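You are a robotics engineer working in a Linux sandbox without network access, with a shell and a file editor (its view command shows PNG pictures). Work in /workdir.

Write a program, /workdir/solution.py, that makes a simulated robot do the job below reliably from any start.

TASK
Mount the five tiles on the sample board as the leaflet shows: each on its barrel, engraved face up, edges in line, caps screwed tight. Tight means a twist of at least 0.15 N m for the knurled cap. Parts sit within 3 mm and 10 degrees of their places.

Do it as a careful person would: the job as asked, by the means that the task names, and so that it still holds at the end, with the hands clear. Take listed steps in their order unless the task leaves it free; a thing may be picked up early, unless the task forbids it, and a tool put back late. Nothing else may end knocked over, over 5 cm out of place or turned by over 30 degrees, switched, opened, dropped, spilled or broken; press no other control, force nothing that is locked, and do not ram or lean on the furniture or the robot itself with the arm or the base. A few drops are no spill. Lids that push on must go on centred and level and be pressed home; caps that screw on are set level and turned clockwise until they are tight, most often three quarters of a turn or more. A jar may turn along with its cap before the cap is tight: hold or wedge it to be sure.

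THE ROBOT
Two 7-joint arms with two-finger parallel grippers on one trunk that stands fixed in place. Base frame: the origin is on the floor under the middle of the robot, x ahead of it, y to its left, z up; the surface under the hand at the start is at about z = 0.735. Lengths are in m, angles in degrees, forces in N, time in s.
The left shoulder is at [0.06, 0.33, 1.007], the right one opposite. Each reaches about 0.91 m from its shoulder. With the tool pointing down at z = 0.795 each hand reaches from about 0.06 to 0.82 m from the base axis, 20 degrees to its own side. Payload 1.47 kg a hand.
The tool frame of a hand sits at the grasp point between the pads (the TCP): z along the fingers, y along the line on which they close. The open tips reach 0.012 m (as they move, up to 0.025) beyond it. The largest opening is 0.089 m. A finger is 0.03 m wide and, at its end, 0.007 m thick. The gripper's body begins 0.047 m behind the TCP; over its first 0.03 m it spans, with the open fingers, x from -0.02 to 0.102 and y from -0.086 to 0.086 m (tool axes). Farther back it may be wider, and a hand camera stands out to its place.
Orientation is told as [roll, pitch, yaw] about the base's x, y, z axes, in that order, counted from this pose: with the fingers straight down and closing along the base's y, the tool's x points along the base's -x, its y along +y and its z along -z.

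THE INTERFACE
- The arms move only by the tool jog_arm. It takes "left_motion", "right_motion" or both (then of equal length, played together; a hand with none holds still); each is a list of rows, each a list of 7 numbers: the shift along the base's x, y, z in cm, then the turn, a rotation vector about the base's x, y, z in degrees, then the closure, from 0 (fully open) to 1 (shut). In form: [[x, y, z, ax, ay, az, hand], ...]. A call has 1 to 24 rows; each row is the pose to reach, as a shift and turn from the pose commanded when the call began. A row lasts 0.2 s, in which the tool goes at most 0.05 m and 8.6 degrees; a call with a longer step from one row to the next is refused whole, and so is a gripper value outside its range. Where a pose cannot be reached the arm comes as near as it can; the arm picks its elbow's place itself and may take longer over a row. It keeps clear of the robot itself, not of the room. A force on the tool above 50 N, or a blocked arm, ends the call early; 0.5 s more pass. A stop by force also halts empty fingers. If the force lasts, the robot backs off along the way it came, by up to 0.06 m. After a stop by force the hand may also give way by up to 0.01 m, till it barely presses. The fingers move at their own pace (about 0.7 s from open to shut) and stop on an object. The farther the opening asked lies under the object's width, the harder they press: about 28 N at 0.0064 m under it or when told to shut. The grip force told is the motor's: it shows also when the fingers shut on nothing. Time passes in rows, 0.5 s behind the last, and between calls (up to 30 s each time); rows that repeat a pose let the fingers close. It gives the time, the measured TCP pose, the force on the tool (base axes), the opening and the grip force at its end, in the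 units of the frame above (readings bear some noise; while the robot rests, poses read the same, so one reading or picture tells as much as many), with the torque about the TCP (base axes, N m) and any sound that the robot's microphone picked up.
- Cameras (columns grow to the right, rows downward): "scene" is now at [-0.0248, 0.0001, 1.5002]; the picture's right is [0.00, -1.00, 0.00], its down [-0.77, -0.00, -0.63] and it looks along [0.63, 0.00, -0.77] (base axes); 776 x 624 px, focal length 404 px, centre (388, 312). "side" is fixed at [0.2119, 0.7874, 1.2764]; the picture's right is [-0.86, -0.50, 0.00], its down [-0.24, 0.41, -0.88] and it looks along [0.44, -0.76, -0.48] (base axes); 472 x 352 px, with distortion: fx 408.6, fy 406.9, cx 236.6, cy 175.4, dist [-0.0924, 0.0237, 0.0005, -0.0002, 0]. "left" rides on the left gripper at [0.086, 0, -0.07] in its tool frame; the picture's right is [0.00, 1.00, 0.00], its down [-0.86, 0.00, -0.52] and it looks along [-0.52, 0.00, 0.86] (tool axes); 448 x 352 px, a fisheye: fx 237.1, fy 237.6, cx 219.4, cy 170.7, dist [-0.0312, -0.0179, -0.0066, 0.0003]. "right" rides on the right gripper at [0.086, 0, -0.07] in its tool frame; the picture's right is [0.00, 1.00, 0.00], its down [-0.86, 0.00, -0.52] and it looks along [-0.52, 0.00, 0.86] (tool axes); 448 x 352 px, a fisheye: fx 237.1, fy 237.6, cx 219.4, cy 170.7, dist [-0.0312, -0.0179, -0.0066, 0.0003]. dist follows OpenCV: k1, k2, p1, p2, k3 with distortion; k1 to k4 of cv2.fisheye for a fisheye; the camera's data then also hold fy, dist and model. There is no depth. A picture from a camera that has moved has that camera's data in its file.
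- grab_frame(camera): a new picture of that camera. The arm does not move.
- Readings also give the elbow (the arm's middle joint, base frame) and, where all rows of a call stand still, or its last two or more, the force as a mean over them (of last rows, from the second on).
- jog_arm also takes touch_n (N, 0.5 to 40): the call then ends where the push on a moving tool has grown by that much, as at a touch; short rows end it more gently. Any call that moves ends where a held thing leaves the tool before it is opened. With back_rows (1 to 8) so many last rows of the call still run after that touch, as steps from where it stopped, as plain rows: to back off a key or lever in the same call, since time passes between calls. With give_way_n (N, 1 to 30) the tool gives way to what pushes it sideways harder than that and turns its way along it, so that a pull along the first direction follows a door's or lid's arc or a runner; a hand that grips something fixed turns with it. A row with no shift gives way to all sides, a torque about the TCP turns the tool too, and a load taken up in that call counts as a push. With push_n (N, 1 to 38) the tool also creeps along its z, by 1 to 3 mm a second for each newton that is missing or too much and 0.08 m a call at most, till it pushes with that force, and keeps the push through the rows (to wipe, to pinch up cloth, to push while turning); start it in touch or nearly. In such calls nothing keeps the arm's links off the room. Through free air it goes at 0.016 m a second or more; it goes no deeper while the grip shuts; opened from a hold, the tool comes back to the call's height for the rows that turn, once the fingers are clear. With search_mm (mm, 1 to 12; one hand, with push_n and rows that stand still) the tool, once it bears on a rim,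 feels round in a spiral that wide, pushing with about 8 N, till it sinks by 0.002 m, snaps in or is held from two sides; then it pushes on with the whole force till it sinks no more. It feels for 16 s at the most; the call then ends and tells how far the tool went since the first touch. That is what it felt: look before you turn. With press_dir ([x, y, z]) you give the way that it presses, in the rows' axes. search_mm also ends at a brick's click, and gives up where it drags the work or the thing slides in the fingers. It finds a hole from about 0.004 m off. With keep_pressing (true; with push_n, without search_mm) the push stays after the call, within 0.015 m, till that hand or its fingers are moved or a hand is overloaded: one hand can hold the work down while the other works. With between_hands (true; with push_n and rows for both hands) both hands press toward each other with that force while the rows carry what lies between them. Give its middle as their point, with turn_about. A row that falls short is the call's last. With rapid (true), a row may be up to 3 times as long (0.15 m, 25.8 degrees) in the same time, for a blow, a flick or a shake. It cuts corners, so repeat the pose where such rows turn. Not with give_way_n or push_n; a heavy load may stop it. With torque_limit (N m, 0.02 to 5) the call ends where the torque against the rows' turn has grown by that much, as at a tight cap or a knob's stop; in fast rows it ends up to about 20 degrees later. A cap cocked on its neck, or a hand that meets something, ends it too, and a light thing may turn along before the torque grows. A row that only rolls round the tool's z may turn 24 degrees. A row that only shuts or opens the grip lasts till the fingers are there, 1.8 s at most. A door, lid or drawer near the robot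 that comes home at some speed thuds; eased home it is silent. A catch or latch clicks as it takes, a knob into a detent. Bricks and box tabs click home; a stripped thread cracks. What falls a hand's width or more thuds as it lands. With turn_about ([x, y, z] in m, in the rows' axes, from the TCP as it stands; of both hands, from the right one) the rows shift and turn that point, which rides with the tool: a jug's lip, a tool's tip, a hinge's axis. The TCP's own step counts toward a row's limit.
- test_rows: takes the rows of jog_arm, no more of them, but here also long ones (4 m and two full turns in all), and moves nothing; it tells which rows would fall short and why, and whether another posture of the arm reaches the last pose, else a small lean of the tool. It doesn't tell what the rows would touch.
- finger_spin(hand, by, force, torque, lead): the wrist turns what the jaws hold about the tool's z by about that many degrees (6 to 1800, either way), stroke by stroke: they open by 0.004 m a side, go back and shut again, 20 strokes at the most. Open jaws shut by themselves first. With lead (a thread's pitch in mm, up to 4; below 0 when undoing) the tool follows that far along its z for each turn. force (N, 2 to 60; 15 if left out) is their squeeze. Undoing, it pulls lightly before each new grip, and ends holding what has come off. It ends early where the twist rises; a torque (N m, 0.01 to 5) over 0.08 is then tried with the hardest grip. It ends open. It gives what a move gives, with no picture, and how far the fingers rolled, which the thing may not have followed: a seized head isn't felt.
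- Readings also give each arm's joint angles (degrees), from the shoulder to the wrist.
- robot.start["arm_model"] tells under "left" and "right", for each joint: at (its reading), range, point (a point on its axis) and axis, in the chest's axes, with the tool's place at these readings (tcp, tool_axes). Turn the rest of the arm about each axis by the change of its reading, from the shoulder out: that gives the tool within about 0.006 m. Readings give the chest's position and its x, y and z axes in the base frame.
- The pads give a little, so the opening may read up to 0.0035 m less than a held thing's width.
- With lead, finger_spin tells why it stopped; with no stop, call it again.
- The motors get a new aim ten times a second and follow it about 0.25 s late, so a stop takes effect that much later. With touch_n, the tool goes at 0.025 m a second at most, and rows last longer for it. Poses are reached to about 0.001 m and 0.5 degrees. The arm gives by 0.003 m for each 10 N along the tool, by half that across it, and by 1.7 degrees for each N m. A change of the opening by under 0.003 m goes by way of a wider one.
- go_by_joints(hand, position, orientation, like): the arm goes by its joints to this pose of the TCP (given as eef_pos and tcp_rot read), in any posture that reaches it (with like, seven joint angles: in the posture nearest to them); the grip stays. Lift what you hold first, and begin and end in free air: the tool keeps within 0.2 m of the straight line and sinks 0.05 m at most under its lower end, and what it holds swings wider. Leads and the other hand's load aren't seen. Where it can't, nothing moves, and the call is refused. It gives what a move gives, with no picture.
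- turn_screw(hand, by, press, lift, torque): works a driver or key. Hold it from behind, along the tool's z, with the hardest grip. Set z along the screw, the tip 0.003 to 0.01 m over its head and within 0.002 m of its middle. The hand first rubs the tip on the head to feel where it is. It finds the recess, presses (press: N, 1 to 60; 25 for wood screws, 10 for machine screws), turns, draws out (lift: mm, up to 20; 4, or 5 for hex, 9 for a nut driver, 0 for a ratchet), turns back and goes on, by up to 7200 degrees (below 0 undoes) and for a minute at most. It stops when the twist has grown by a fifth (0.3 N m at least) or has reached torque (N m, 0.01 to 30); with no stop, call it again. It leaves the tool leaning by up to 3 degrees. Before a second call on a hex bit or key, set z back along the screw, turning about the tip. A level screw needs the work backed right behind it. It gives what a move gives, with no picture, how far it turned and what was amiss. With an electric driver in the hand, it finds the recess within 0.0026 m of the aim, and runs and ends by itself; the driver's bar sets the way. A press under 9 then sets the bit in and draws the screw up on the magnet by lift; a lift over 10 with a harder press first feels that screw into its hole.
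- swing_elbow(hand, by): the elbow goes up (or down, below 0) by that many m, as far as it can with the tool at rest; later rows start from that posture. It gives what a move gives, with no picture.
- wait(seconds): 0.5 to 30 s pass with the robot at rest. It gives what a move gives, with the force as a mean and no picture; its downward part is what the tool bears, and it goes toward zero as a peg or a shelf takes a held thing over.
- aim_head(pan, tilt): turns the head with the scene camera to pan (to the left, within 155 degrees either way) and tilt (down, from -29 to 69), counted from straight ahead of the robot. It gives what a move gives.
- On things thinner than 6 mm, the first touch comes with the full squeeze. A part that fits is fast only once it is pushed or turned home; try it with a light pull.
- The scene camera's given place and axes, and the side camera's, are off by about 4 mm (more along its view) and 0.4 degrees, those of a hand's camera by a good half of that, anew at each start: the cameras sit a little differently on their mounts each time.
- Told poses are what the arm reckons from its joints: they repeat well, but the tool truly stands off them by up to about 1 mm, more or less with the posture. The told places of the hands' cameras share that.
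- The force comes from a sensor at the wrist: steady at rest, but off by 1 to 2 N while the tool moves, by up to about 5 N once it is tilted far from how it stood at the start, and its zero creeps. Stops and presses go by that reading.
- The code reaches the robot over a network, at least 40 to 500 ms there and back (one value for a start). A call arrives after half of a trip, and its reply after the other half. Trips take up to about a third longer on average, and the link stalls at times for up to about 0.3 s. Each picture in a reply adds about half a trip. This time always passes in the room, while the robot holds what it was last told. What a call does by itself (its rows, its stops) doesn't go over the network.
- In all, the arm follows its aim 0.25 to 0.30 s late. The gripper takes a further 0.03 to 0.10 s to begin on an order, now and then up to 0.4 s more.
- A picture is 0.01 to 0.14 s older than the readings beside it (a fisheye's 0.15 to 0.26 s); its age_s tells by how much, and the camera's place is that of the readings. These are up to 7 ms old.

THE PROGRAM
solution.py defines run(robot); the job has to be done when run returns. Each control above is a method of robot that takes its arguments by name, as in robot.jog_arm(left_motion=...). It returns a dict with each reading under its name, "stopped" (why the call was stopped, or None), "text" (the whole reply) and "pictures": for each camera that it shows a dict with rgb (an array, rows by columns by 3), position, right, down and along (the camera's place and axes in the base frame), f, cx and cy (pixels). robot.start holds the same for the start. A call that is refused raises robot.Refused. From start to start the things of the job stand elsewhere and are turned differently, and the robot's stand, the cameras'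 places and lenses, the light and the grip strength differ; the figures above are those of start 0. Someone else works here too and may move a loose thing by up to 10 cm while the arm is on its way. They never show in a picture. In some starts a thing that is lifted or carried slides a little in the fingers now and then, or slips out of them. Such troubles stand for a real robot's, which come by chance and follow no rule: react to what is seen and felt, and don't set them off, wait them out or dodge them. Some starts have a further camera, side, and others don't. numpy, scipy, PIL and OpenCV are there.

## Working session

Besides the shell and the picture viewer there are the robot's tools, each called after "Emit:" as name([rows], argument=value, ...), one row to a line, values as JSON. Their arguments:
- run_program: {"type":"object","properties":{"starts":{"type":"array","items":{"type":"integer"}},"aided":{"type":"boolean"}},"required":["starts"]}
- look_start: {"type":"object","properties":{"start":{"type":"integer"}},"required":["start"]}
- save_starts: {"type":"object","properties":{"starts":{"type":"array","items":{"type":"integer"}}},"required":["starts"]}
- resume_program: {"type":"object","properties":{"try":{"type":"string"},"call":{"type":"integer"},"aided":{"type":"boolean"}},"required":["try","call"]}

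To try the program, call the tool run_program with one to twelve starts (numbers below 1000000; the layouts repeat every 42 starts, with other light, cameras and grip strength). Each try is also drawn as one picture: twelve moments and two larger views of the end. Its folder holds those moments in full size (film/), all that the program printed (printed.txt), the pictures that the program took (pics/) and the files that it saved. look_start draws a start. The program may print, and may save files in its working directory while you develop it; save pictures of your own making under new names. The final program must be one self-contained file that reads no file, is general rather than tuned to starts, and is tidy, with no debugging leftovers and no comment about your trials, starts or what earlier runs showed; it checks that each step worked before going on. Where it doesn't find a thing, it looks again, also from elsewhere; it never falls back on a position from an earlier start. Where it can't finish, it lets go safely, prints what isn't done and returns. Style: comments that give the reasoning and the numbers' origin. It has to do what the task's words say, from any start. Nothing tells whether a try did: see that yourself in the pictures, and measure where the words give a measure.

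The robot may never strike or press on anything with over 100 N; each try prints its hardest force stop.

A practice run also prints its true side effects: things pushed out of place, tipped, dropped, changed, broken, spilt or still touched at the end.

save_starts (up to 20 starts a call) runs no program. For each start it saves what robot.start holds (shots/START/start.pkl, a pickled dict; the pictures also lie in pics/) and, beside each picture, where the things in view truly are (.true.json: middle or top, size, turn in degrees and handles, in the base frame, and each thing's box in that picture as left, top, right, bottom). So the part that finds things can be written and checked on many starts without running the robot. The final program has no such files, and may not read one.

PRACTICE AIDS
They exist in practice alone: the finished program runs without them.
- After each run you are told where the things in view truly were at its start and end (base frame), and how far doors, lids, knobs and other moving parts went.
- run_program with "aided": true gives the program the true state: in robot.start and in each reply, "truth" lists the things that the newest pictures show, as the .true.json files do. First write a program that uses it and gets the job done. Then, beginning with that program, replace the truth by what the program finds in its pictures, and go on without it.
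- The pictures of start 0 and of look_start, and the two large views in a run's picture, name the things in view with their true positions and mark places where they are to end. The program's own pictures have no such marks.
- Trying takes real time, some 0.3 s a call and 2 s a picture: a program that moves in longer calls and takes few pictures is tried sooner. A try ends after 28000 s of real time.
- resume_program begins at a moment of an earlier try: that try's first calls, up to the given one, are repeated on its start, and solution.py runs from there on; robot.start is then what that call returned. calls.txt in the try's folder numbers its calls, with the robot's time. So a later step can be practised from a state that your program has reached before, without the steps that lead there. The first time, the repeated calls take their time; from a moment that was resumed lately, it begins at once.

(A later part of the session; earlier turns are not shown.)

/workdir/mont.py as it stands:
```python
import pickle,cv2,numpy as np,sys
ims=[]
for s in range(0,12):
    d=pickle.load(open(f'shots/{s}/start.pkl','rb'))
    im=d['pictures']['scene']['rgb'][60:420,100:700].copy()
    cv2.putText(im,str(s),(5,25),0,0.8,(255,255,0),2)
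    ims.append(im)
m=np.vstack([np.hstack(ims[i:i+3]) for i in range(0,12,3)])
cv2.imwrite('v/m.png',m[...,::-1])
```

View /workdir/v/m.png

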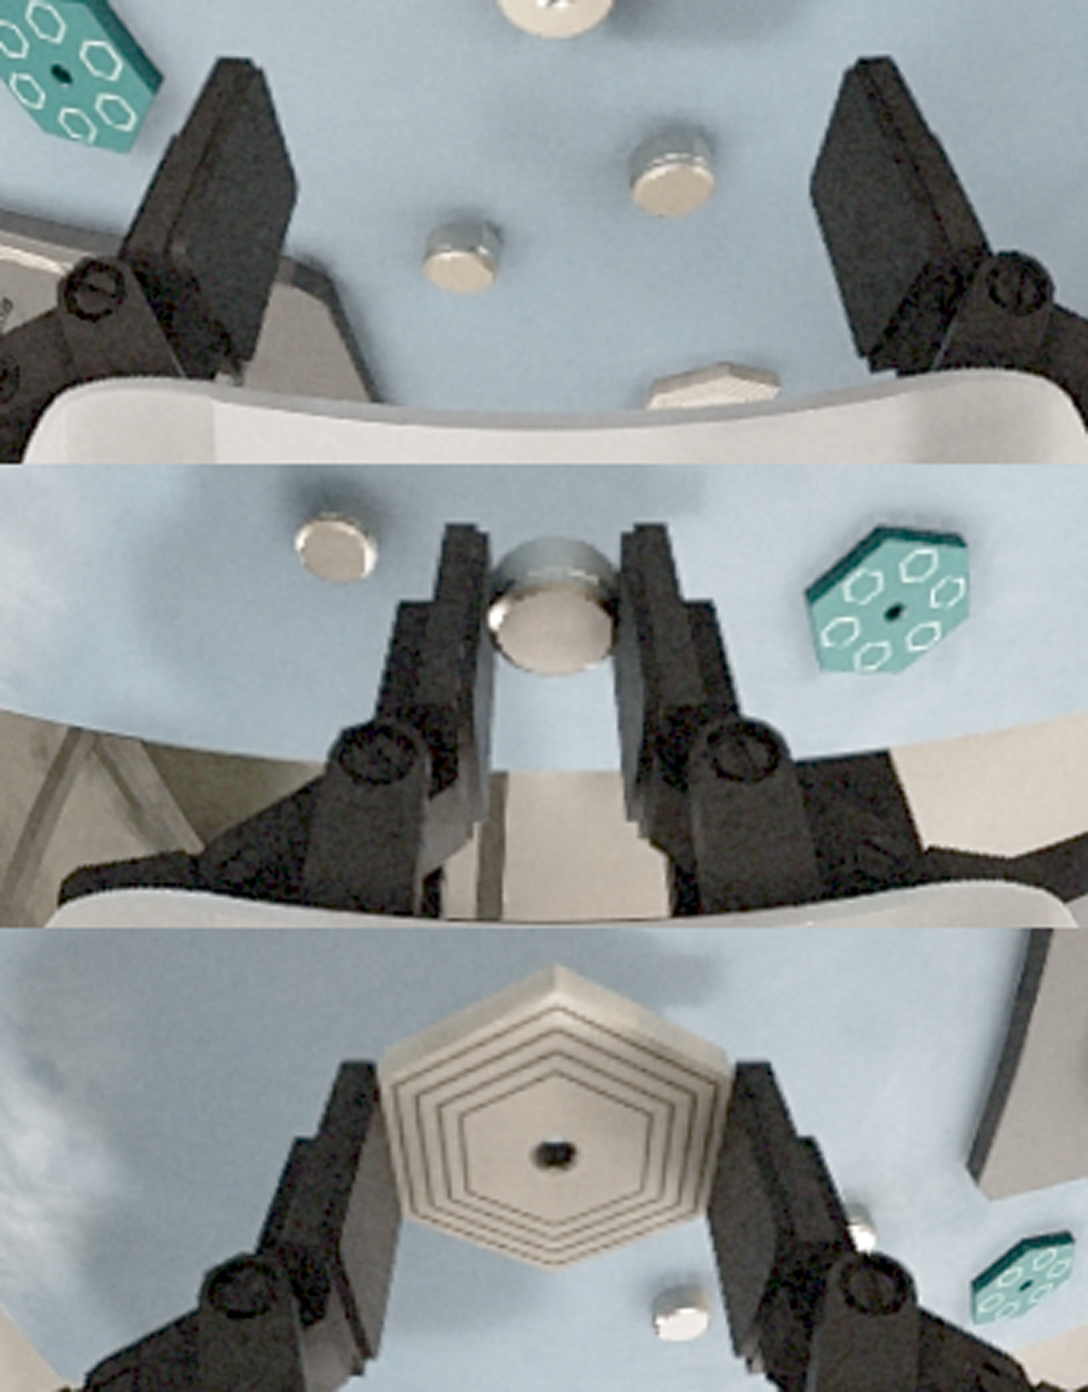

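```bash
cd /workdir; ls; ls dev; cat dev/lib0.py dev/lib1.py dev/vis0.py
```

```text
dev
leaf.py
mont.py
pics
runs
shots
solution.py
start0
summ.py
v
e1.py
e2.py
e3.py
e4.py
e5.py
e6.py
lib0.py
lib1.py
mont.py
t1.py
t2.py
truth40.pkl
vis0.py
import numpy as np, cv2, time, pickle
from scipy.spatial.transform import Rotation as Rot
R0=np.diag([-1.,1,-1])
def rmat(rpy): return Rot.from_euler('xyz',rpy,degrees=True).as_matrix()@R0
def tool(yaw,lean=0):
    return (Rot.from_euler('z',yaw,degrees=True)*Rot.from_euler('y',-lean,degrees=True)).as_matrix()@R0
class A:
    def __init__(s,robot):
        s.r=robot; s.last=robot.start; s.cl={'left':0.,'right':0.}; s.log=[]
    def pose(s,h): return np.array(s.last[h+'_eef_pos']),rmat(s.last[h+'_tcp_rot'])
    def show(s,h,tag=''):
        l=s.last
        print(tag,l['time'],l[h+'_eef_pos'],l[h+'_tcp_rot'],'F',l[h+'_wrist_force'],'M',l[h+'_moment'],'w',l[h+'_gripper_width'],l[h+'_grip_force'],'J7',l[h+'_joint angles'][6],(l['stopped'] or '')[:70])
    def jog(s,h,rows,**k):
        s.last=s.r.jog_arm(**{h+'_motion':[[float(x) for x in r] for r in rows]},**k); s.cl[h]=rows[-1][6]
        return s.last
    def move(s,h,p,R=None,cl=None,step=0.045,**k):
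        for _ in range(4):
            p0,Rc=s.pose(h)
            if R is None: R=Rc
            c=s.cl[h] if cl is None else cl
            d=np.array(p)-p0; rv=np.degrees(Rot.from_matrix(R@Rc.T).as_rotvec())
            n=int(max(1,np.ceil(np.linalg.norm(d)/step),np.ceil(np.linalg.norm(rv)/8)))
            rows=[[*(d*100*i/n),*(rv*i/n),c] for i in range(1,min(n,24)+1)]
            s.jog(h,rows,**k)
            if n<=24 or s.last['stopped']: break
        s.show(h,'move')
        return s.last
    def grip(s,h,c,n=1):
        s.jog(h,[[0,0,0,0,0,0,c]]*n); s.show(h,'grip')
    def pic(s,h):
        r=s.r.grab_frame(camera=h); return r['pictures'][h]
SH={'left':np.array([0.06,0.33]),'right':np.array([0.06,-0.33])}
def az(h,p): d=np.array(p[:2])-SH[h]; return np.degrees(np.arctan2(d[1],d[0]))
def wrap(a): return (a+180)%360-180
def tl(head,lean=0):
    # head: direction of tool x (camera side); lean>0 lifts the camera side
    return (Rot.from_euler('z',head,degrees=True)*Rot.from_euler('y',-lean,degrees=True)).as_matrix()@np.diag([1.,-1,-1])
def hl(R):
    y=R[:,1]; head=np.degrees(np.arctan2(y[0],-y[1]))
    x=np.array([np.cos(np.radians(head)),np.sin(np.radians(head)),0])
    return head,np.degrees(np.arctan2(R[2,0],R[:,0]@x))
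class B(A):
    def go(s,h,p,head=None,lean=None,cl=None,step=0.045,hold=0,tag='go',**k):
        p=np.array(p,float)
        p0,Rc=s.pose(h); h0,l0=hl(Rc)
        if head is None: head=h0
        if lean is None: lean=l0
        f0=wrap(h0-az(h,p0)); f1=wrap(head-az(h,p))
        dh=f1-f0+az(h,p)-az(h,p0)
        n=int(max(1,np.ceil(np.linalg.norm(p-p0)/step),np.ceil(np.hypot(dh,lean-l0)/7.8)))
        path=[(p0+(p-p0)*i/n,tl(h0+dh*i/n,l0+(lean-l0)*i/n)) for i in range(1,n+1)]
        path+=[path[-1]]*hold
        c=s.cl[h] if cl is None else cl
        for j in range(0,len(path),20):
            p0,Rc=s.pose(h)
            rows=[[*((q-p0)*100),*np.degrees(Rot.from_matrix(R@Rc.T).as_rotvec()),c] for q,R in path[j:j+20]]
            s.jog(h,rows,**k)
            if s.last['stopped']: break
        s.show(h,tag)
        return s.last
    def rec(s,h,cam=None):
        r=s.r.grab_frame(camera=cam or h); pic=r['pictures'][cam or h]
        s.log.append(dict(pic=pic,hand=h,pose=s.pose(h),truth=r.get('truth'),last={k:v for k,v in s.last.items() if k not in('pictures','truth')}))
        return pic
from scipy.optimize import least_squares
from scipy import ndimage as ndi
class View:
    def __init__(s,pic,corr=None):
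        s.pic=pic; s.rgb=np.asarray(pic['rgb']).astype(np.float32)
        A=np.column_stack([pic['right'],pic['down'],pic['along']]).astype(float)
        u,_,vt=np.linalg.svd(A); s.A0=u@vt; s.c0=np.array(pic['position'],float)
        s.f=np.array([pic['f'],pic.get('fy',pic['f'])]); s.pp=np.array([pic['cx'],pic['cy']])
        s.k=np.array(pic['dist']) if pic.get('model')=='fisheye' else None
        s.correct(np.zeros(6) if corr is None else corr)
    def correct(s,c):
        s.c=s.c0+s.A0@c[:3]; s.A=s.A0@Rot.from_rotvec(c[3:]).as_matrix()
    def project(s,P):
        q=(np.asarray(P)-s.c)@s.A
        if s.k is None: return q[...,:2]/np.maximum(q[...,2:],1e-3)*s.f+s.pp
        r=np.hypot(q[...,0],q[...,1])+1e-12; t=np.minimum(np.arctan2(r,q[...,2]),1.4); t2=t*t
        d=t*(1+t2*(s.k[0]+t2*(s.k[1]+t2*(s.k[2]+t2*s.k[3]))))
        return q[...,:2]*(d/r)[...,None]*s.f+s.pp
    def sample(s,uv,img=None):
        img=s.rgb if img is None else img
        uv=np.asarray(uv,np.float32); sh=uv.shape[:-1]
        m=uv.reshape(-1,sh[-1],2)
        return cv2.remap(img,m[...,0],m[...,1],cv2.INTER_LINEAR).reshape(*sh,*img.shape[2:])
    def plan(s,c,half,res,z,yaw=0):
        hx,hy=(half,half) if np.isscalar(half) else half
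        u=np.arange(-hx,hx+1e-9,res); v=np.arange(hy,-hy-1e-9,-res)
        U,V=np.meshgrid(u,v); a=np.radians(yaw)
        P=np.stack([c[0]+U*np.cos(a)-V*np.sin(a),c[1]+U*np.sin(a)+V*np.cos(a),np.full_like(U,z)],-1)
        return s.sample(s.project(P))
def b2w(b,q,z):
    q=np.asarray(q,float); c,s=np.cos(b[2]),np.sin(b[2])
    return np.stack([b[0]+q[...,0]*c-q[...,1]*s,b[1]+q[...,0]*s+q[...,1]*c,np.broadcast_to(z,q.shape[:-1])],-1)
def outline():
    P=[];N=[]
    for sg in(1,-1):
        for x in np.linspace(-.155,.155,50): P.append((x,sg*.068));N.append((0,sg))
        for y in np.linspace(-.053,.053,25): P.append((sg*.17,y));N.append((sg,0))
    return np.array(P),np.array(N,float)
OP,ON=outline()
def board_edges(v,b,reach):
    P=b2w(b,OP,.749); Q=b2w(b,OP+ON*.001,.749); T=b2w(b,OP+ON[:,::-1]*.001,.749)
    uv=v.project(P); t=v.project(T)-uv; t/=np.linalg.norm(t,axis=1)[:,None]
    n=np.column_stack([t[:,1],-t[:,0]]); n*=np.sign(np.sum(n*(v.project(Q)-uv),1))[:,None]
    s=np.arange(-reach-3,reach+3.01,.25)
    prof=sum(v.sample(uv[:,None]+s[None,:,None]*n[:,None]+k*t[:,None]) for k in(-1,0,1))/3
    g=ndi.gaussian_filter1d(prof[...,2],3,axis=1,order=1)
    i=np.argmax(g[:,12:-12],1)+12; a=np.arange(len(i))
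    off=s[i]+.25*.5*(g[a,i-1]-g[a,i+1])/(g[a,i-1]-2*g[a,i]+g[a,i+1]-1e-9)
    ins=prof[a,i-12]+4;out=prof[a,i+12]+4
    ok=(np.log(out[:,2]/out[:,0])-np.log(ins[:,2]/ins[:,0])>.15)&(out[:,2]>1.2*ins[:,2])&(ins.min(1)>25)
    ok&=np.sum((v.c-P)*(Q-P),1)<0
    ok&=(uv[:,1]>4)&(uv[:,1]<295)&(uv[:,0]>4)&(uv[:,0]<443)&(np.linalg.norm(uv-v.pp,axis=1)<225)
    return np.nonzero(ok)[0],(uv+off[:,None]*n)[ok],n[ok]
def calib(views,b,corr,free=True):
    b=np.array(b,float);corr=np.array(corr,float);grow=0
    for reach in (10,5,3):
        for v in views: v.correct(corr)
        E=[board_edges(v,b,reach) for v in views]
        def res(x):
            r=[]
            for v,(i,uv,n) in zip(views,E):
                v.correct(x[3:9]); r.append(np.sum((v.project(b2w(x[:3],OP[i],.749))-uv)*n,1)+x[9])
            return np.concatenate(r+[x[3:6]/.0025*.3,x[6:9]/.004*.3,[x[9]]])
        o=least_squares(res,np.r_[b,corr,grow],loss='soft_l1',f_scale=.4,x_scale=[.001]*2+[.005]+[.001]*3+[.005]*3+[1])
        b,corr,grow=o.x[:3],o.x[3:9],o.x[9]
    for v in views: v.correct(corr)
    return b,corr,grow,np.std(o.fun),[len(e[0]) for e in E]
```

```bash
cd /workdir; cat dev/e6.py; cat dev/mont.py; ls runs; ls runs/012_start47 runs/012_start47/pics
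```

```text
def reach(h,p,head,lean):
    z=tl(head,lean)[:,2]; v=np.array(p)-0.247*z-[*SH[h],1.007]; vz=v@z
    return np.hypot(np.linalg.norm(v-vz*z)-0.076,vz)
PARK={'left':([0.25,0.52,1.0],135),'right':([0.25,-0.52,1.0],-135)}
def park(a,h):
    sg=1 if h=='left' else -1
    p,hd=[0.25,0.52*sg,1.0],90*sg
    q=a.pose(h)[0]
    if q[2]<0.9: a.go(h,[q[0]-0.03,q[1],0.93])
    a.last=a.r.go_by_joints(hand=h,position=p,orientation=[0,0,wrap(hd-180)],like=[-45,-35,0,140,0,75,45]); a.show(h,'park'); print(a.last[h+'_joint angles'],a.last[h+'_elbow'])
def run(robot):
    a=B(robot); T=robot.start['truth']; rng=np.random.default_rng(int(T[0]['centre'][0]*1e3))
    park(a,'left');park(a,'right')
    a.rec('left','scene')
    b=[t for t in T if 'board' in t['name']][0]; c=np.array(b['centre'][:2])
    h='left' if c[1]>0 else 'right'
    for f in (-90,0,90):
        hd=az(h,c)+f; p=[*(c-0.05*np.array([np.cos(np.radians(hd)),np.sin(np.radians(hd))])),0.88]
        a.go(h,p,hd,0,hold=1); a.rec(h); a.log[-1]['kind']='board'
    park(a,h)
    for h,sg in (('left',1),('right',-1)):
        ps=[t for t in T if 'board' not in t['name'] and 'leaf' not in t['name'] and sg*(t['centre'][1]-0.05)>0]
        ps=[ps[i] for i in rng.permutation(len(ps))[:5]]
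        ps.sort(key=lambda t:-sg*t['centre'][1])
        for t in ps:
            p=[*(t['centre'][:2]+rng.normal(0,0.004,2)),0.835]
            hd=az(h,p)+rng.uniform(-100,100); lean=0
            if reach(h,p,hd,0)>0.638:
                hd=az(h,p)+rng.uniform(-25,25)
                while reach(h,p,hd,lean)>0.638: lean+=2
            if t['centre'][0]>0.72 and -0.2<t['centre'][1]<0.45 and lean<15: lean=15; hd=az(h,p)
            a.go(h,p,hd,lean,hold=1); a.rec(h); a.log[-1]['kind']=t
        park(a,h)
    pickle.dump((T,a.log),open('log.pkl','wb'))
    print(' '*4000)
import sys,cv2,numpy as np,glob
# usage: mont.py cols scale files...
cols=int(sys.argv[1]); sc=float(sys.argv[2]); fs=sys.argv[3:]
ims=[]
for f in fs:
    im=cv2.imread(f); im=cv2.resize(im,None,fx=sc,fy=sc,interpolation=cv2.INTER_CUBIC if sc>1 else cv2.INTER_AREA)
    cv2.putText(im,f.split('/')[-1][:-4],(5,18),0,0.55,(0,255,255),2); ims.append(im)
h=max(i.shape[0] for i in ims); w=max(i.shape[1] for i in ims)
ims=[np.pad(i,((0,h-i.shape[0]),(0,w-i.shape[1]),(0,0))) for i in ims]
while len(ims)%cols: ims.append(np.zeros_like(ims[0]))
cv2.imwrite('/workdir/v/m.png',np.vstack([np.hstack(ims[i:i+cols]) for i in range(0,len(ims),cols)]))
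002_start1
004_start0
005_start0
006_start0
007_start0
008_start0
009_start0
010_start0
011_start1
011_start3
011_start4
011_start9
012_start47
012_start48
012_start50
012_start54
012_start57
012_start59
012_start61
012_start63
012_start67
012_start69
012_start70
012_start73
runs/012_start47:
calls.txt
film
film.png
log.pkl
pics
printed.txt
solution.py

runs/012_start47/pics:
000_left.json
000_left.png
000_right.json
000_right.png
000_scene.json
000_scene.png
000_side.json
000_side.png
004_scene.json
004_scene.png
008_left.json
008_left.png
011_left.json
011_left.png
013_left.json
013_left.png
019_left.json
019_left.png
021_left.json
021_left.png
024_left.json
024_left.png
026_left.json
026_left.png
029_left.json
029_left.png
034_right.json
034_right.png
037_right.json
037_right.png
039_right.json
039_right.png
042_right.json
042_right.png
045_right.json
045_right.png
```

```bash
cd /workdir; python3 dev/mont.py 3 0.8 runs/012_start{47,48,50,54,57,59}/pics/004_scene.png; cp v/m.png v/m1.png; python3 dev/mont.py 4 1 runs/012_start47/pics/0[0-4][1-9]_{left,right}.png; python3 - <<'E'
import pickle
T,log=pickle.load(open('/workdir/runs/012_start47/log.pkl','rb'))
for t in T: print(t)
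print(log[1]['pic'].keys())
E
```

```text
{'name': 'grey sample board', 'centre': [0.589, 0.154, 0.763], 'size': [0.34, 0.136, 0.057], 'yaw': -85.0, 'tilt': 0, 'foot_top_z': [0.735, 0.792]}
{'name': 'short barrel', 'centre': [0.552, 0.374, 0.742], 'size': [0.024, 0.024, 0.014], 'yaw': 17.0, 'tilt': 0, 'foot_top_z': [0.735, 0.749]}
{'name': 'white tile', 'centre': [0.734, 0.173, 0.739], 'size': [0.062, 0.054, 0.008], 'yaw': 95.0, 'tilt': 0, 'foot_top_z': [0.735, 0.743]}
{'name': 'tall barrel', 'centre': [0.47, 0.459, 0.749], 'size': [0.024, 0.024, 0.028], 'yaw': 23.0, 'tilt': 0, 'foot_top_z': [0.735, 0.763]}
{'name': 'red tile', 'centre': [0.779, 0.428, 0.739], 'size': [0.062, 0.054, 0.008], 'yaw': 134.0, 'tilt': 0, 'foot_top_z': [0.735, 0.743]}
{'name': 'short barrel', 'centre': [0.447, 0.059, 0.742], 'size': [0.024, 0.024, 0.014], 'yaw': 66.0, 'tilt': 0, 'foot_top_z': [0.735, 0.749]}
{'name': 'beige tile', 'centre': [0.524, -0.288, 0.739], 'size': [0.062, 0.054, 0.008], 'yaw': -104.0, 'tilt': 0, 'foot_top_z': [0.735, 0.743]}
{'name': 'tall barrel', 'centre': [0.71, -0.04, 0.749], 'size': [0.024, 0.024, 0.028], 'yaw': 37.0, 'tilt': 0, 'foot_top_z': [0.735, 0.763]}
{'name': 'teal tile', 'centre': [0.621, 0.463, 0.739], 'size': [0.062, 0.054, 0.008], 'yaw': 101.0, 'tilt': 0, 'foot_top_z': [0.735, 0.743]}
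{'name': 'short barrel', 'centre': [0.601, -0.205, 0.742], 'size': [0.024, 0.024, 0.014], 'yaw': -129.0, 'tilt': 0, 'foot_top_z': [0.735, 0.749]}
{'name': 'black tile', 'centre': [0.48, -0.095, 0.739], 'size': [0.062, 0.054, 0.008], 'yaw': 39.0, 'tilt': 0, 'foot_top_z': [0.735, 0.743]}
{'name': 'knurled cap', 'centre': [0.621, 0.621, 0.742], 'size': [0.022, 0.022, 0.014], 'yaw': 63.0, 'tilt': 0, 'foot_top_z': [0.735, 0.749]}
{'name': 'knurled cap', 'centre': [0.717, 0.249, 0.742], 'size': [0.022, 0.022, 0.014], 'yaw': 13.0, 'tilt': 0, 'foot_top_z': [0.735, 0.749]}
{'name': 'knurled cap', 'centre': [0.783, 0.11, 0.742], 'size': [0.022, 0.022, 0.014], 'yaw': -178.0, 'tilt': 0, 'foot_top_z': [0.735, 0.749]}
{'name': 'knurled cap', 'centre': [0.758, -0.17, 0.742], 'size': [0.022, 0.022, 0.014], 'yaw': 90.0, 'tilt': 0, 'foot_top_z': [0.735, 0.749]}
{'name': 'knurled cap', 'centre': [0.698, -0.163, 0.742], 'size': [0.022, 0.022, 0.014], 'yaw': 123.0, 'tilt': 0, 'foot_top_z': [0.735, 0.749]}
dict_keys(['position', 'right', 'down', 'along', 'f', 'cx', 'cy', 'fy', 'dist', 'model', 'age_s', 'rgb'])
```

View /workdir/v/m1.png

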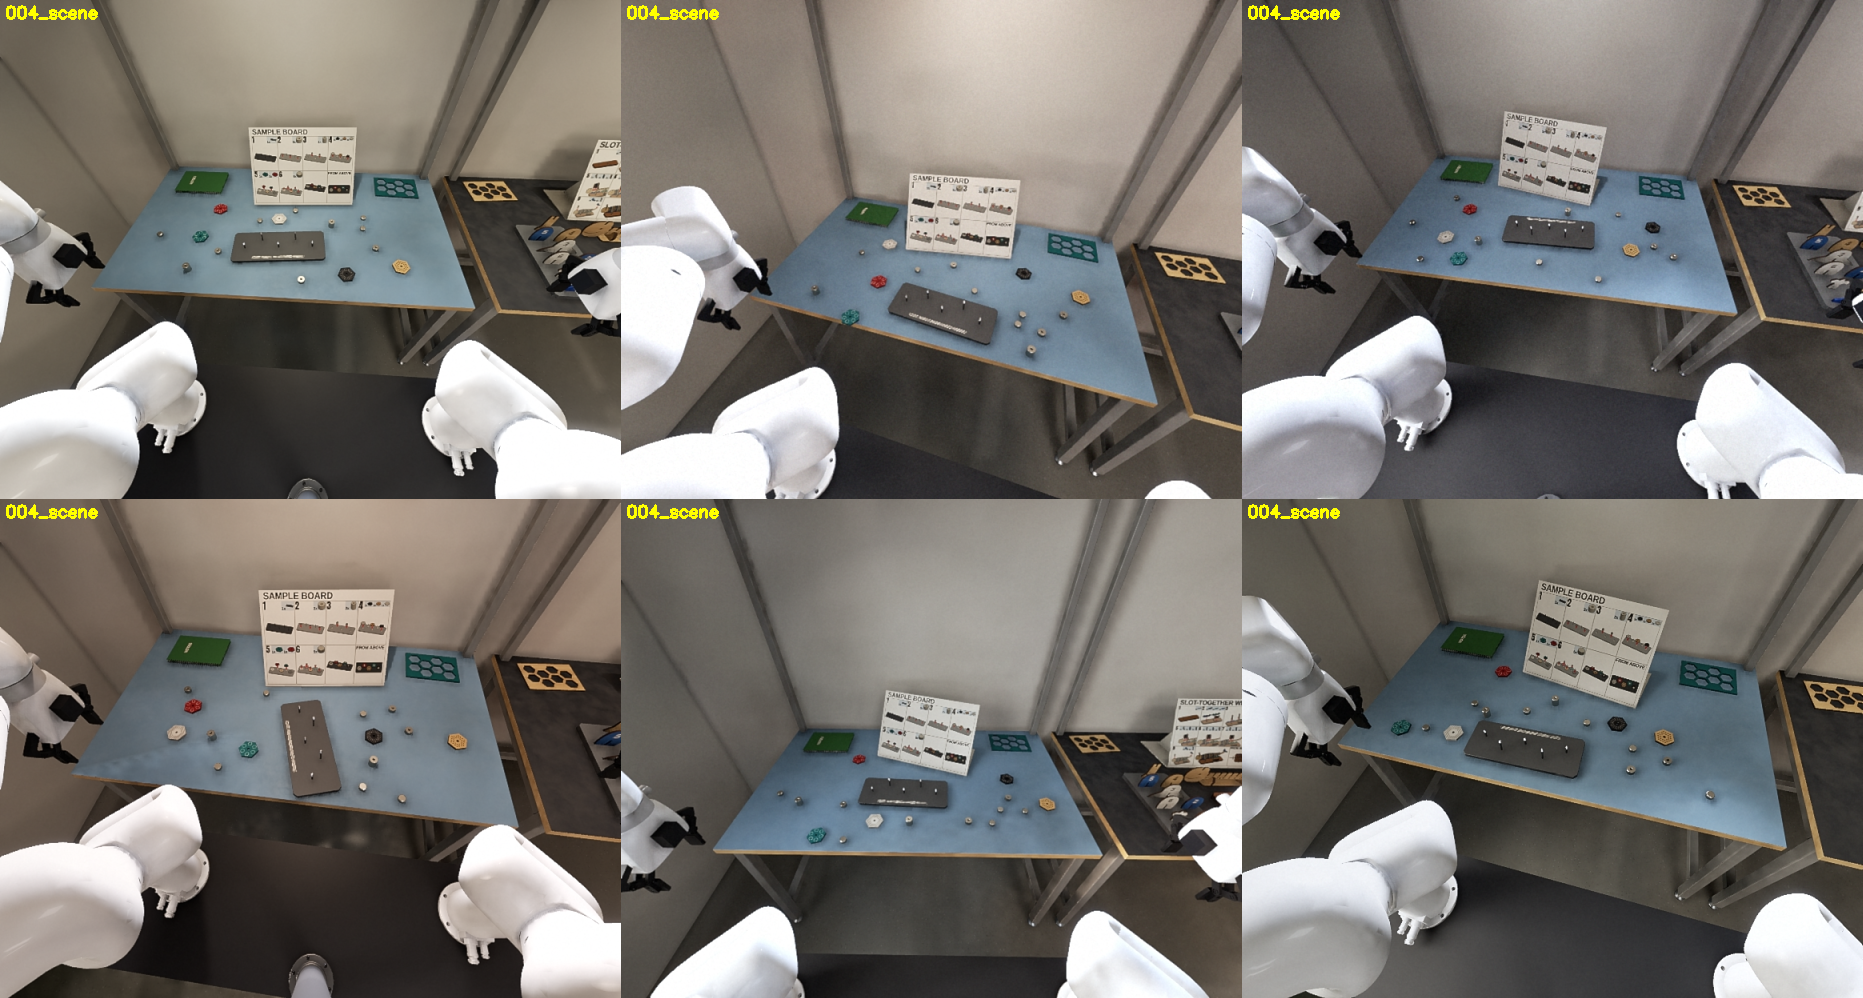

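View /workdir/v/m.png

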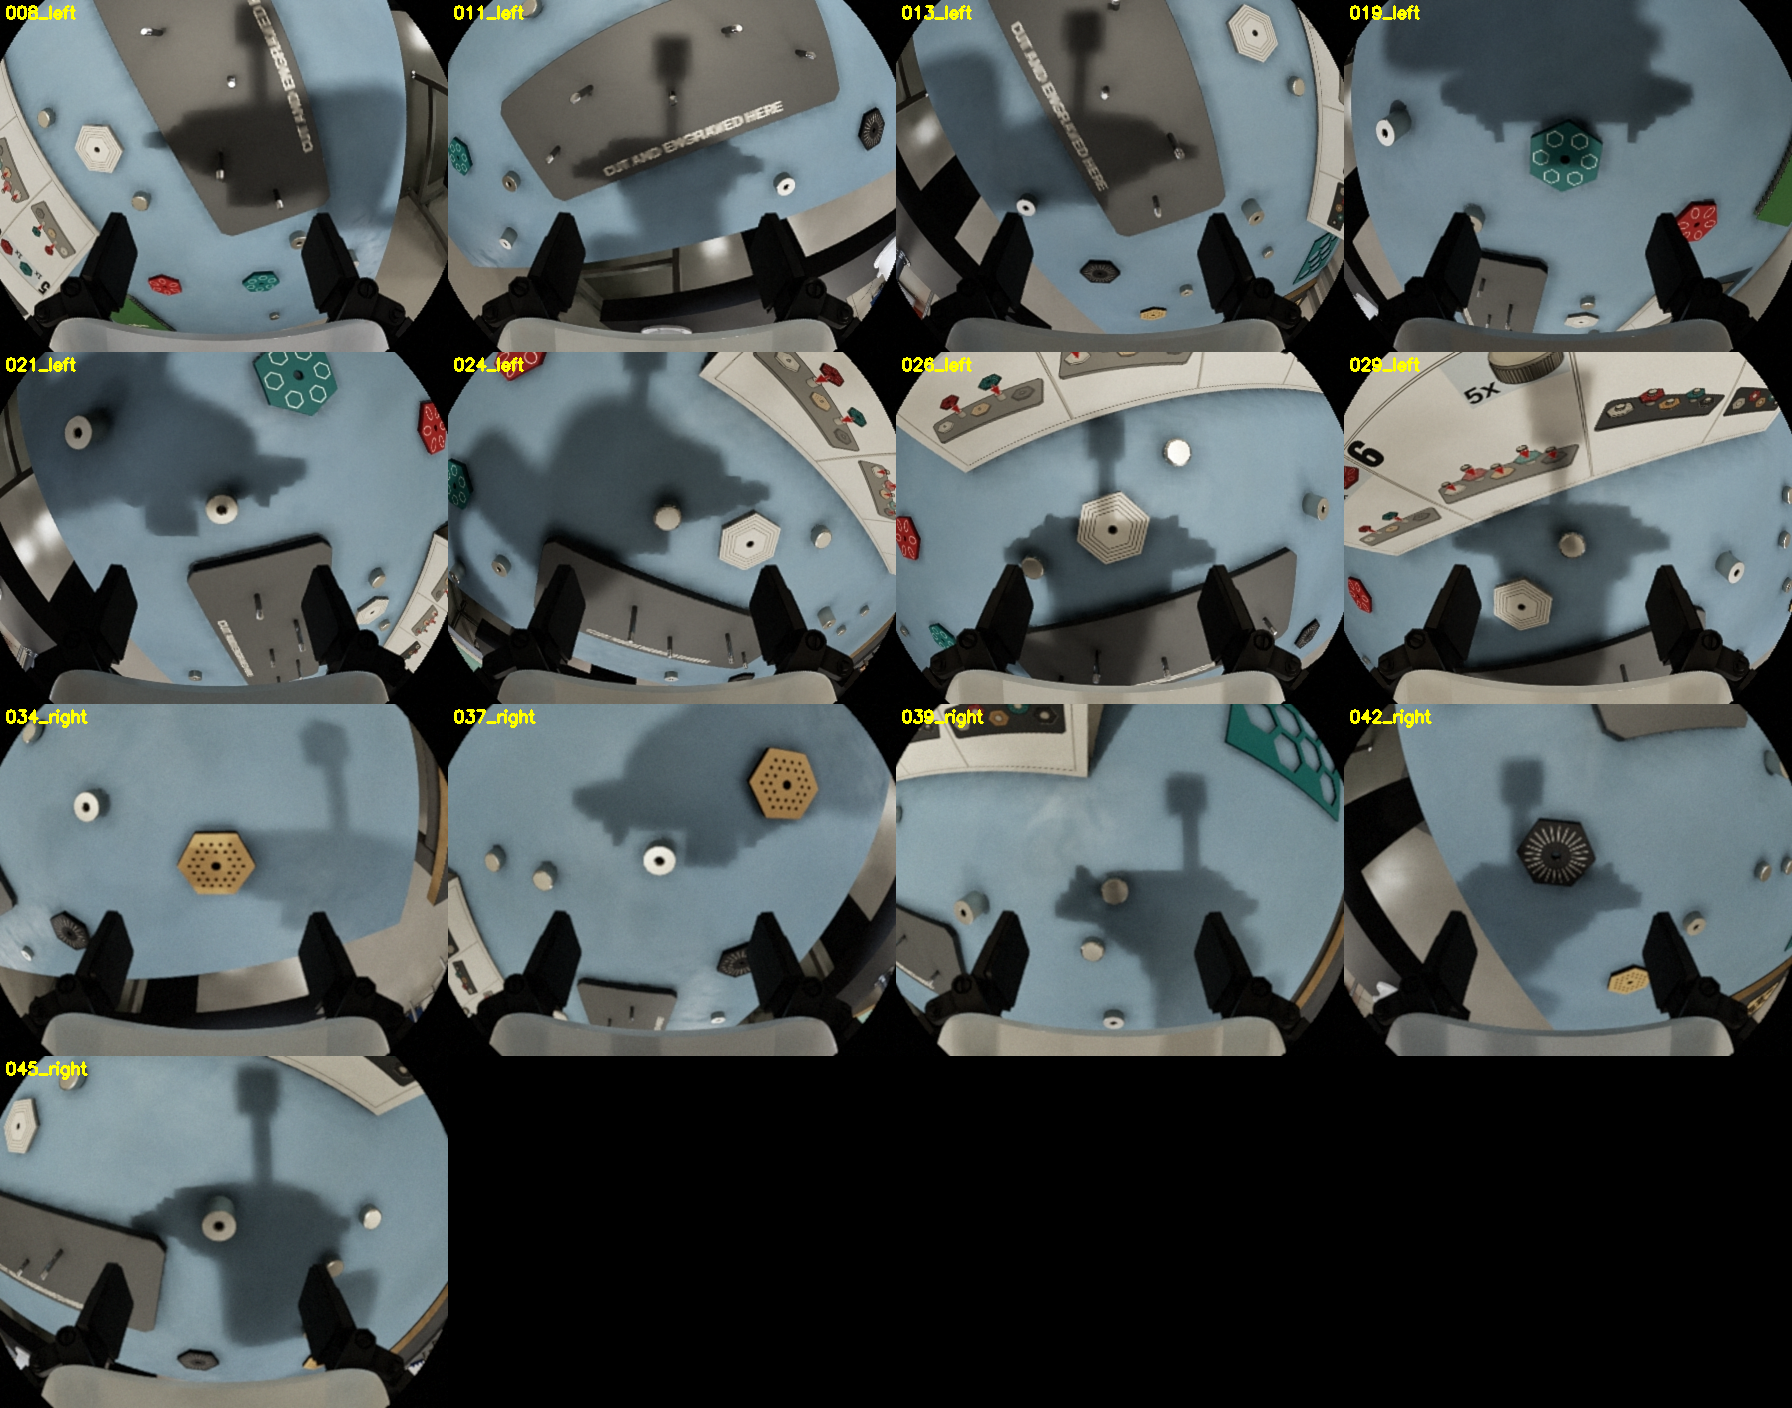

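```bash
cd /workdir; cat leaf.py; ls shots/5 shots/5/pics; python3 - <<'E'
import json
T=json.load(open('/workdir/shots/5/pics/000_scene.true.json'))
print(T if not isinstance(T,list) else [t for t in T if 'leaf' in t['name']] or [t['name'] for t in T])
E
```

```text
import pickle,cv2,numpy as np,sys
ims=[]
for s,(x,y) in {2:(320,128),5:(322,140),6:(305,150),7:(282,145),8:(322,138),10:(350,155)}.items():
    d=pickle.load(open(f'shots/{s}/start.pkl','rb'))
    im=d['pictures']['scene']['rgb'][y:y+135,x:x+170].copy()
    ims.append(cv2.resize(im,None,fx=3.6,fy=3.6,interpolation=cv2.INTER_CUBIC))
m=np.vstack([np.hstack(ims[i:i+3]) for i in range(0,6,3)])
cv2.imwrite('v/m.png',m[...,::-1])
shots/5:
pics
start.pkl

shots/5/pics:
000_left.json
000_left.png
000_left.true.json
000_right.json
000_right.png
000_right.true.json
000_scene.json
000_scene.png
000_scene.true.json
000_side.json
000_side.png
000_side.true.json
{'time_s': 0.0, 'things': [{'name': 'grey sample board', 'centre': [0.589, 0.154, 0.763], 'size': [0.34, 0.136, 0.057], 'yaw': -85.0, 'tilt': 0, 'foot_top_z': [0.735, 0.792], 'box': [297, 285, 423, 327]}, {'name': 'short barrel', 'centre': [0.552, 0.374, 0.742], 'size': [0.024, 0.024, 0.014], 'yaw': 17.0, 'tilt': 0, 'foot_top_z': [0.735, 0.749], 'box': [276, 303, 286, 313]}, {'name': 'white tile', 'centre': [0.734, 0.173, 0.739], 'size': [0.062, 0.054, 0.008], 'yaw': 95.0, 'tilt': 0, 'foot_top_z': [0.735, 0.743], 'box': [353, 263, 373, 277]}, {'name': 'tall barrel', 'centre': [0.47, 0.459, 0.749], 'size': [0.024, 0.024, 0.028], 'yaw': 23.0, 'tilt': 0, 'foot_top_z': [0.735, 0.763], 'box': [234, 321, 246, 334]}, {'name': 'red tile', 'centre': [0.779, 0.428, 0.739], 'size': [0.062, 0.054, 0.008], 'yaw': 134.0, 'tilt': 0, 'foot_top_z': [0.735, 0.743], 'box': [284, 246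, 296, 260]}, {'name': 'short barrel', 'centre': [0.447, 0.059, 0.742], 'size': [0.024, 0.024, 0.014], 'yaw': 66.0, 'tilt': 0, 'foot_top_z': [0.735, 0.749], 'box': [384, 346, 394, 357]}, {'name': 'beige tile', 'centre': [0.524, -0.288, 0.739], 'size': [0.062, 0.054, 0.008], 'yaw': -104.0, 'tilt': 0, 'foot_top_z': [0.735, 0.743], 'box': [512, 331, 536, 351]}, {'name': 'tall barrel', 'centre': [0.71, -0.04, 0.749], 'size': [0.024, 0.024, 0.028], 'yaw': 37.0, 'tilt': 0, 'foot_top_z': [0.735, 0.763], 'box': [428, 273, 437, 285]}, {'name': 'teal tile', 'centre': [0.621, 0.463, 0.739], 'size': [0.062, 0.054, 0.008], 'yaw': 101.0, 'tilt': 0, 'foot_top_z': [0.735, 0.743], 'box': [248, 280, 270, 296]}, {'name': 'short barrel', 'centre': [0.601, -0.205, 0.742], 'size': [0.024, 0.024, 0.014], 'yaw': -129.0, 'tilt': 0, 'foot_top_z': [0.735, 0.749], 'box': [485, 309, 495, 319]}, {'name': 'black tile', 'centre': [0.48, -0.095, 0.739], 'size': [0.062, 0.054, 0.008], 'yaw': 39.0, 'tilt': 0, 'foot_top_z': [0.735, 0.743], 'box': [438, 338, 462, 357]}, {'name': 'knurled cap', 'centre': [0.621, 0.621, 0.742], 'size': [0.022, 0.022, 0.014], 'yaw': 63.0, 'tilt': 0, 'foot_top_z': [0.735, 0.749], 'box': [203, 279, 212, 286]}, {'name': 'knurled cap', 'centre': [0.717, 0.249, 0.742], 'size': [0.022, 0.022, 0.014], 'yaw': 13.0, 'tilt': 0, 'foot_top_z': [0.735, 0.749], 'box': [334, 267, 341, 274]}, {'name': 'knurled cap', 'centre': [0.783, 0.11, 0.742], 'size': [0.022, 0.022, 0.014], 'yaw': -178.0, 'tilt': 0, 'foot_top_z': [0.735, 0.749], 'box': [382, 256, 389, 263]}, {'name': 'knurled cap', 'centre': [0.758, -0.17, 0.742], 'size': [0.022, 0.022, 0.014], 'yaw': 90.0, 'tilt': 0, 'foot_top_z': [0.735, 0.749]}, {'name': 'knurled cap', 'centre': [0.698, -0.163, 0.742], 'size': [0.022, 0.022, 0.014], 'yaw':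 123.0, 'tilt': 0, 'foot_top_z': [0.735, 0.749], 'box': [470, 283, 478, 291]}]}
```

```bash
cd /workdir; python3 - <<'E'
import pickle,numpy as np
T=pickle.load(open('dev/truth40.pkl','rb'))
print(set((t['name'],tuple(t['foot_top_z']),tuple(t['size'])) for s in T for t in T[s]))
L=pickle.load(open('runs/006_start0/log.pkl','rb'))
print(type(L),len(L))
for e in L: print(e['hand'],np.round(e['pose'][0],4),e['last'][e['hand']+'_gripper_width'])
E
python3 dev/mont.py 4 1 runs/006_start0/pics/{020,062,066,076,116,120,129,134}_*.png
```

```text
{('black tile', (0.735, 0.743), (0.062, 0.054, 0.008)), ('teal tile', (0.735, 0.743), (0.062, 0.054, 0.008)), ('knurled cap', (0.735, 0.749), (0.022, 0.022, 0.014)), ('tall barrel', (0.735, 0.763), (0.024, 0.024, 0.028)), ('short barrel', (0.735, 0.749), (0.024, 0.024, 0.014)), ('red tile', (0.735, 0.743), (0.062, 0.054, 0.008)), ('white tile', (0.735, 0.743), (0.062, 0.054, 0.008)), ('beige tile', (0.735, 0.743), (0.062, 0.054, 0.008)), ('grey sample board', (0.735, 0.792), (0.34, 0.136, 0.057))}
<class 'list'> 12
left [0.6597 0.0797 0.8592] 0.0887
left [0.6599 0.0804 0.861 ] 0.0887
left [0.6598 0.0796 0.8593] 0.0887
left [0.4806 0.3224 0.8304] 0.0232
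left [0.6529 0.2079 0.8083] 0.0232
left [0.6493 0.2049 0.7753] 0.0232
left [0.6982 0.3884 0.8304] 0.054
left [0.649  0.2078 0.8044] 0.054
left [0.6488 0.2051 0.7867] 0.054
left [0.5789 0.2949 0.8293] 0.0213
left [0.6512 0.2054 0.8052] 0.0213
left [0.6508 0.2046 0.86  ] 0.036
```

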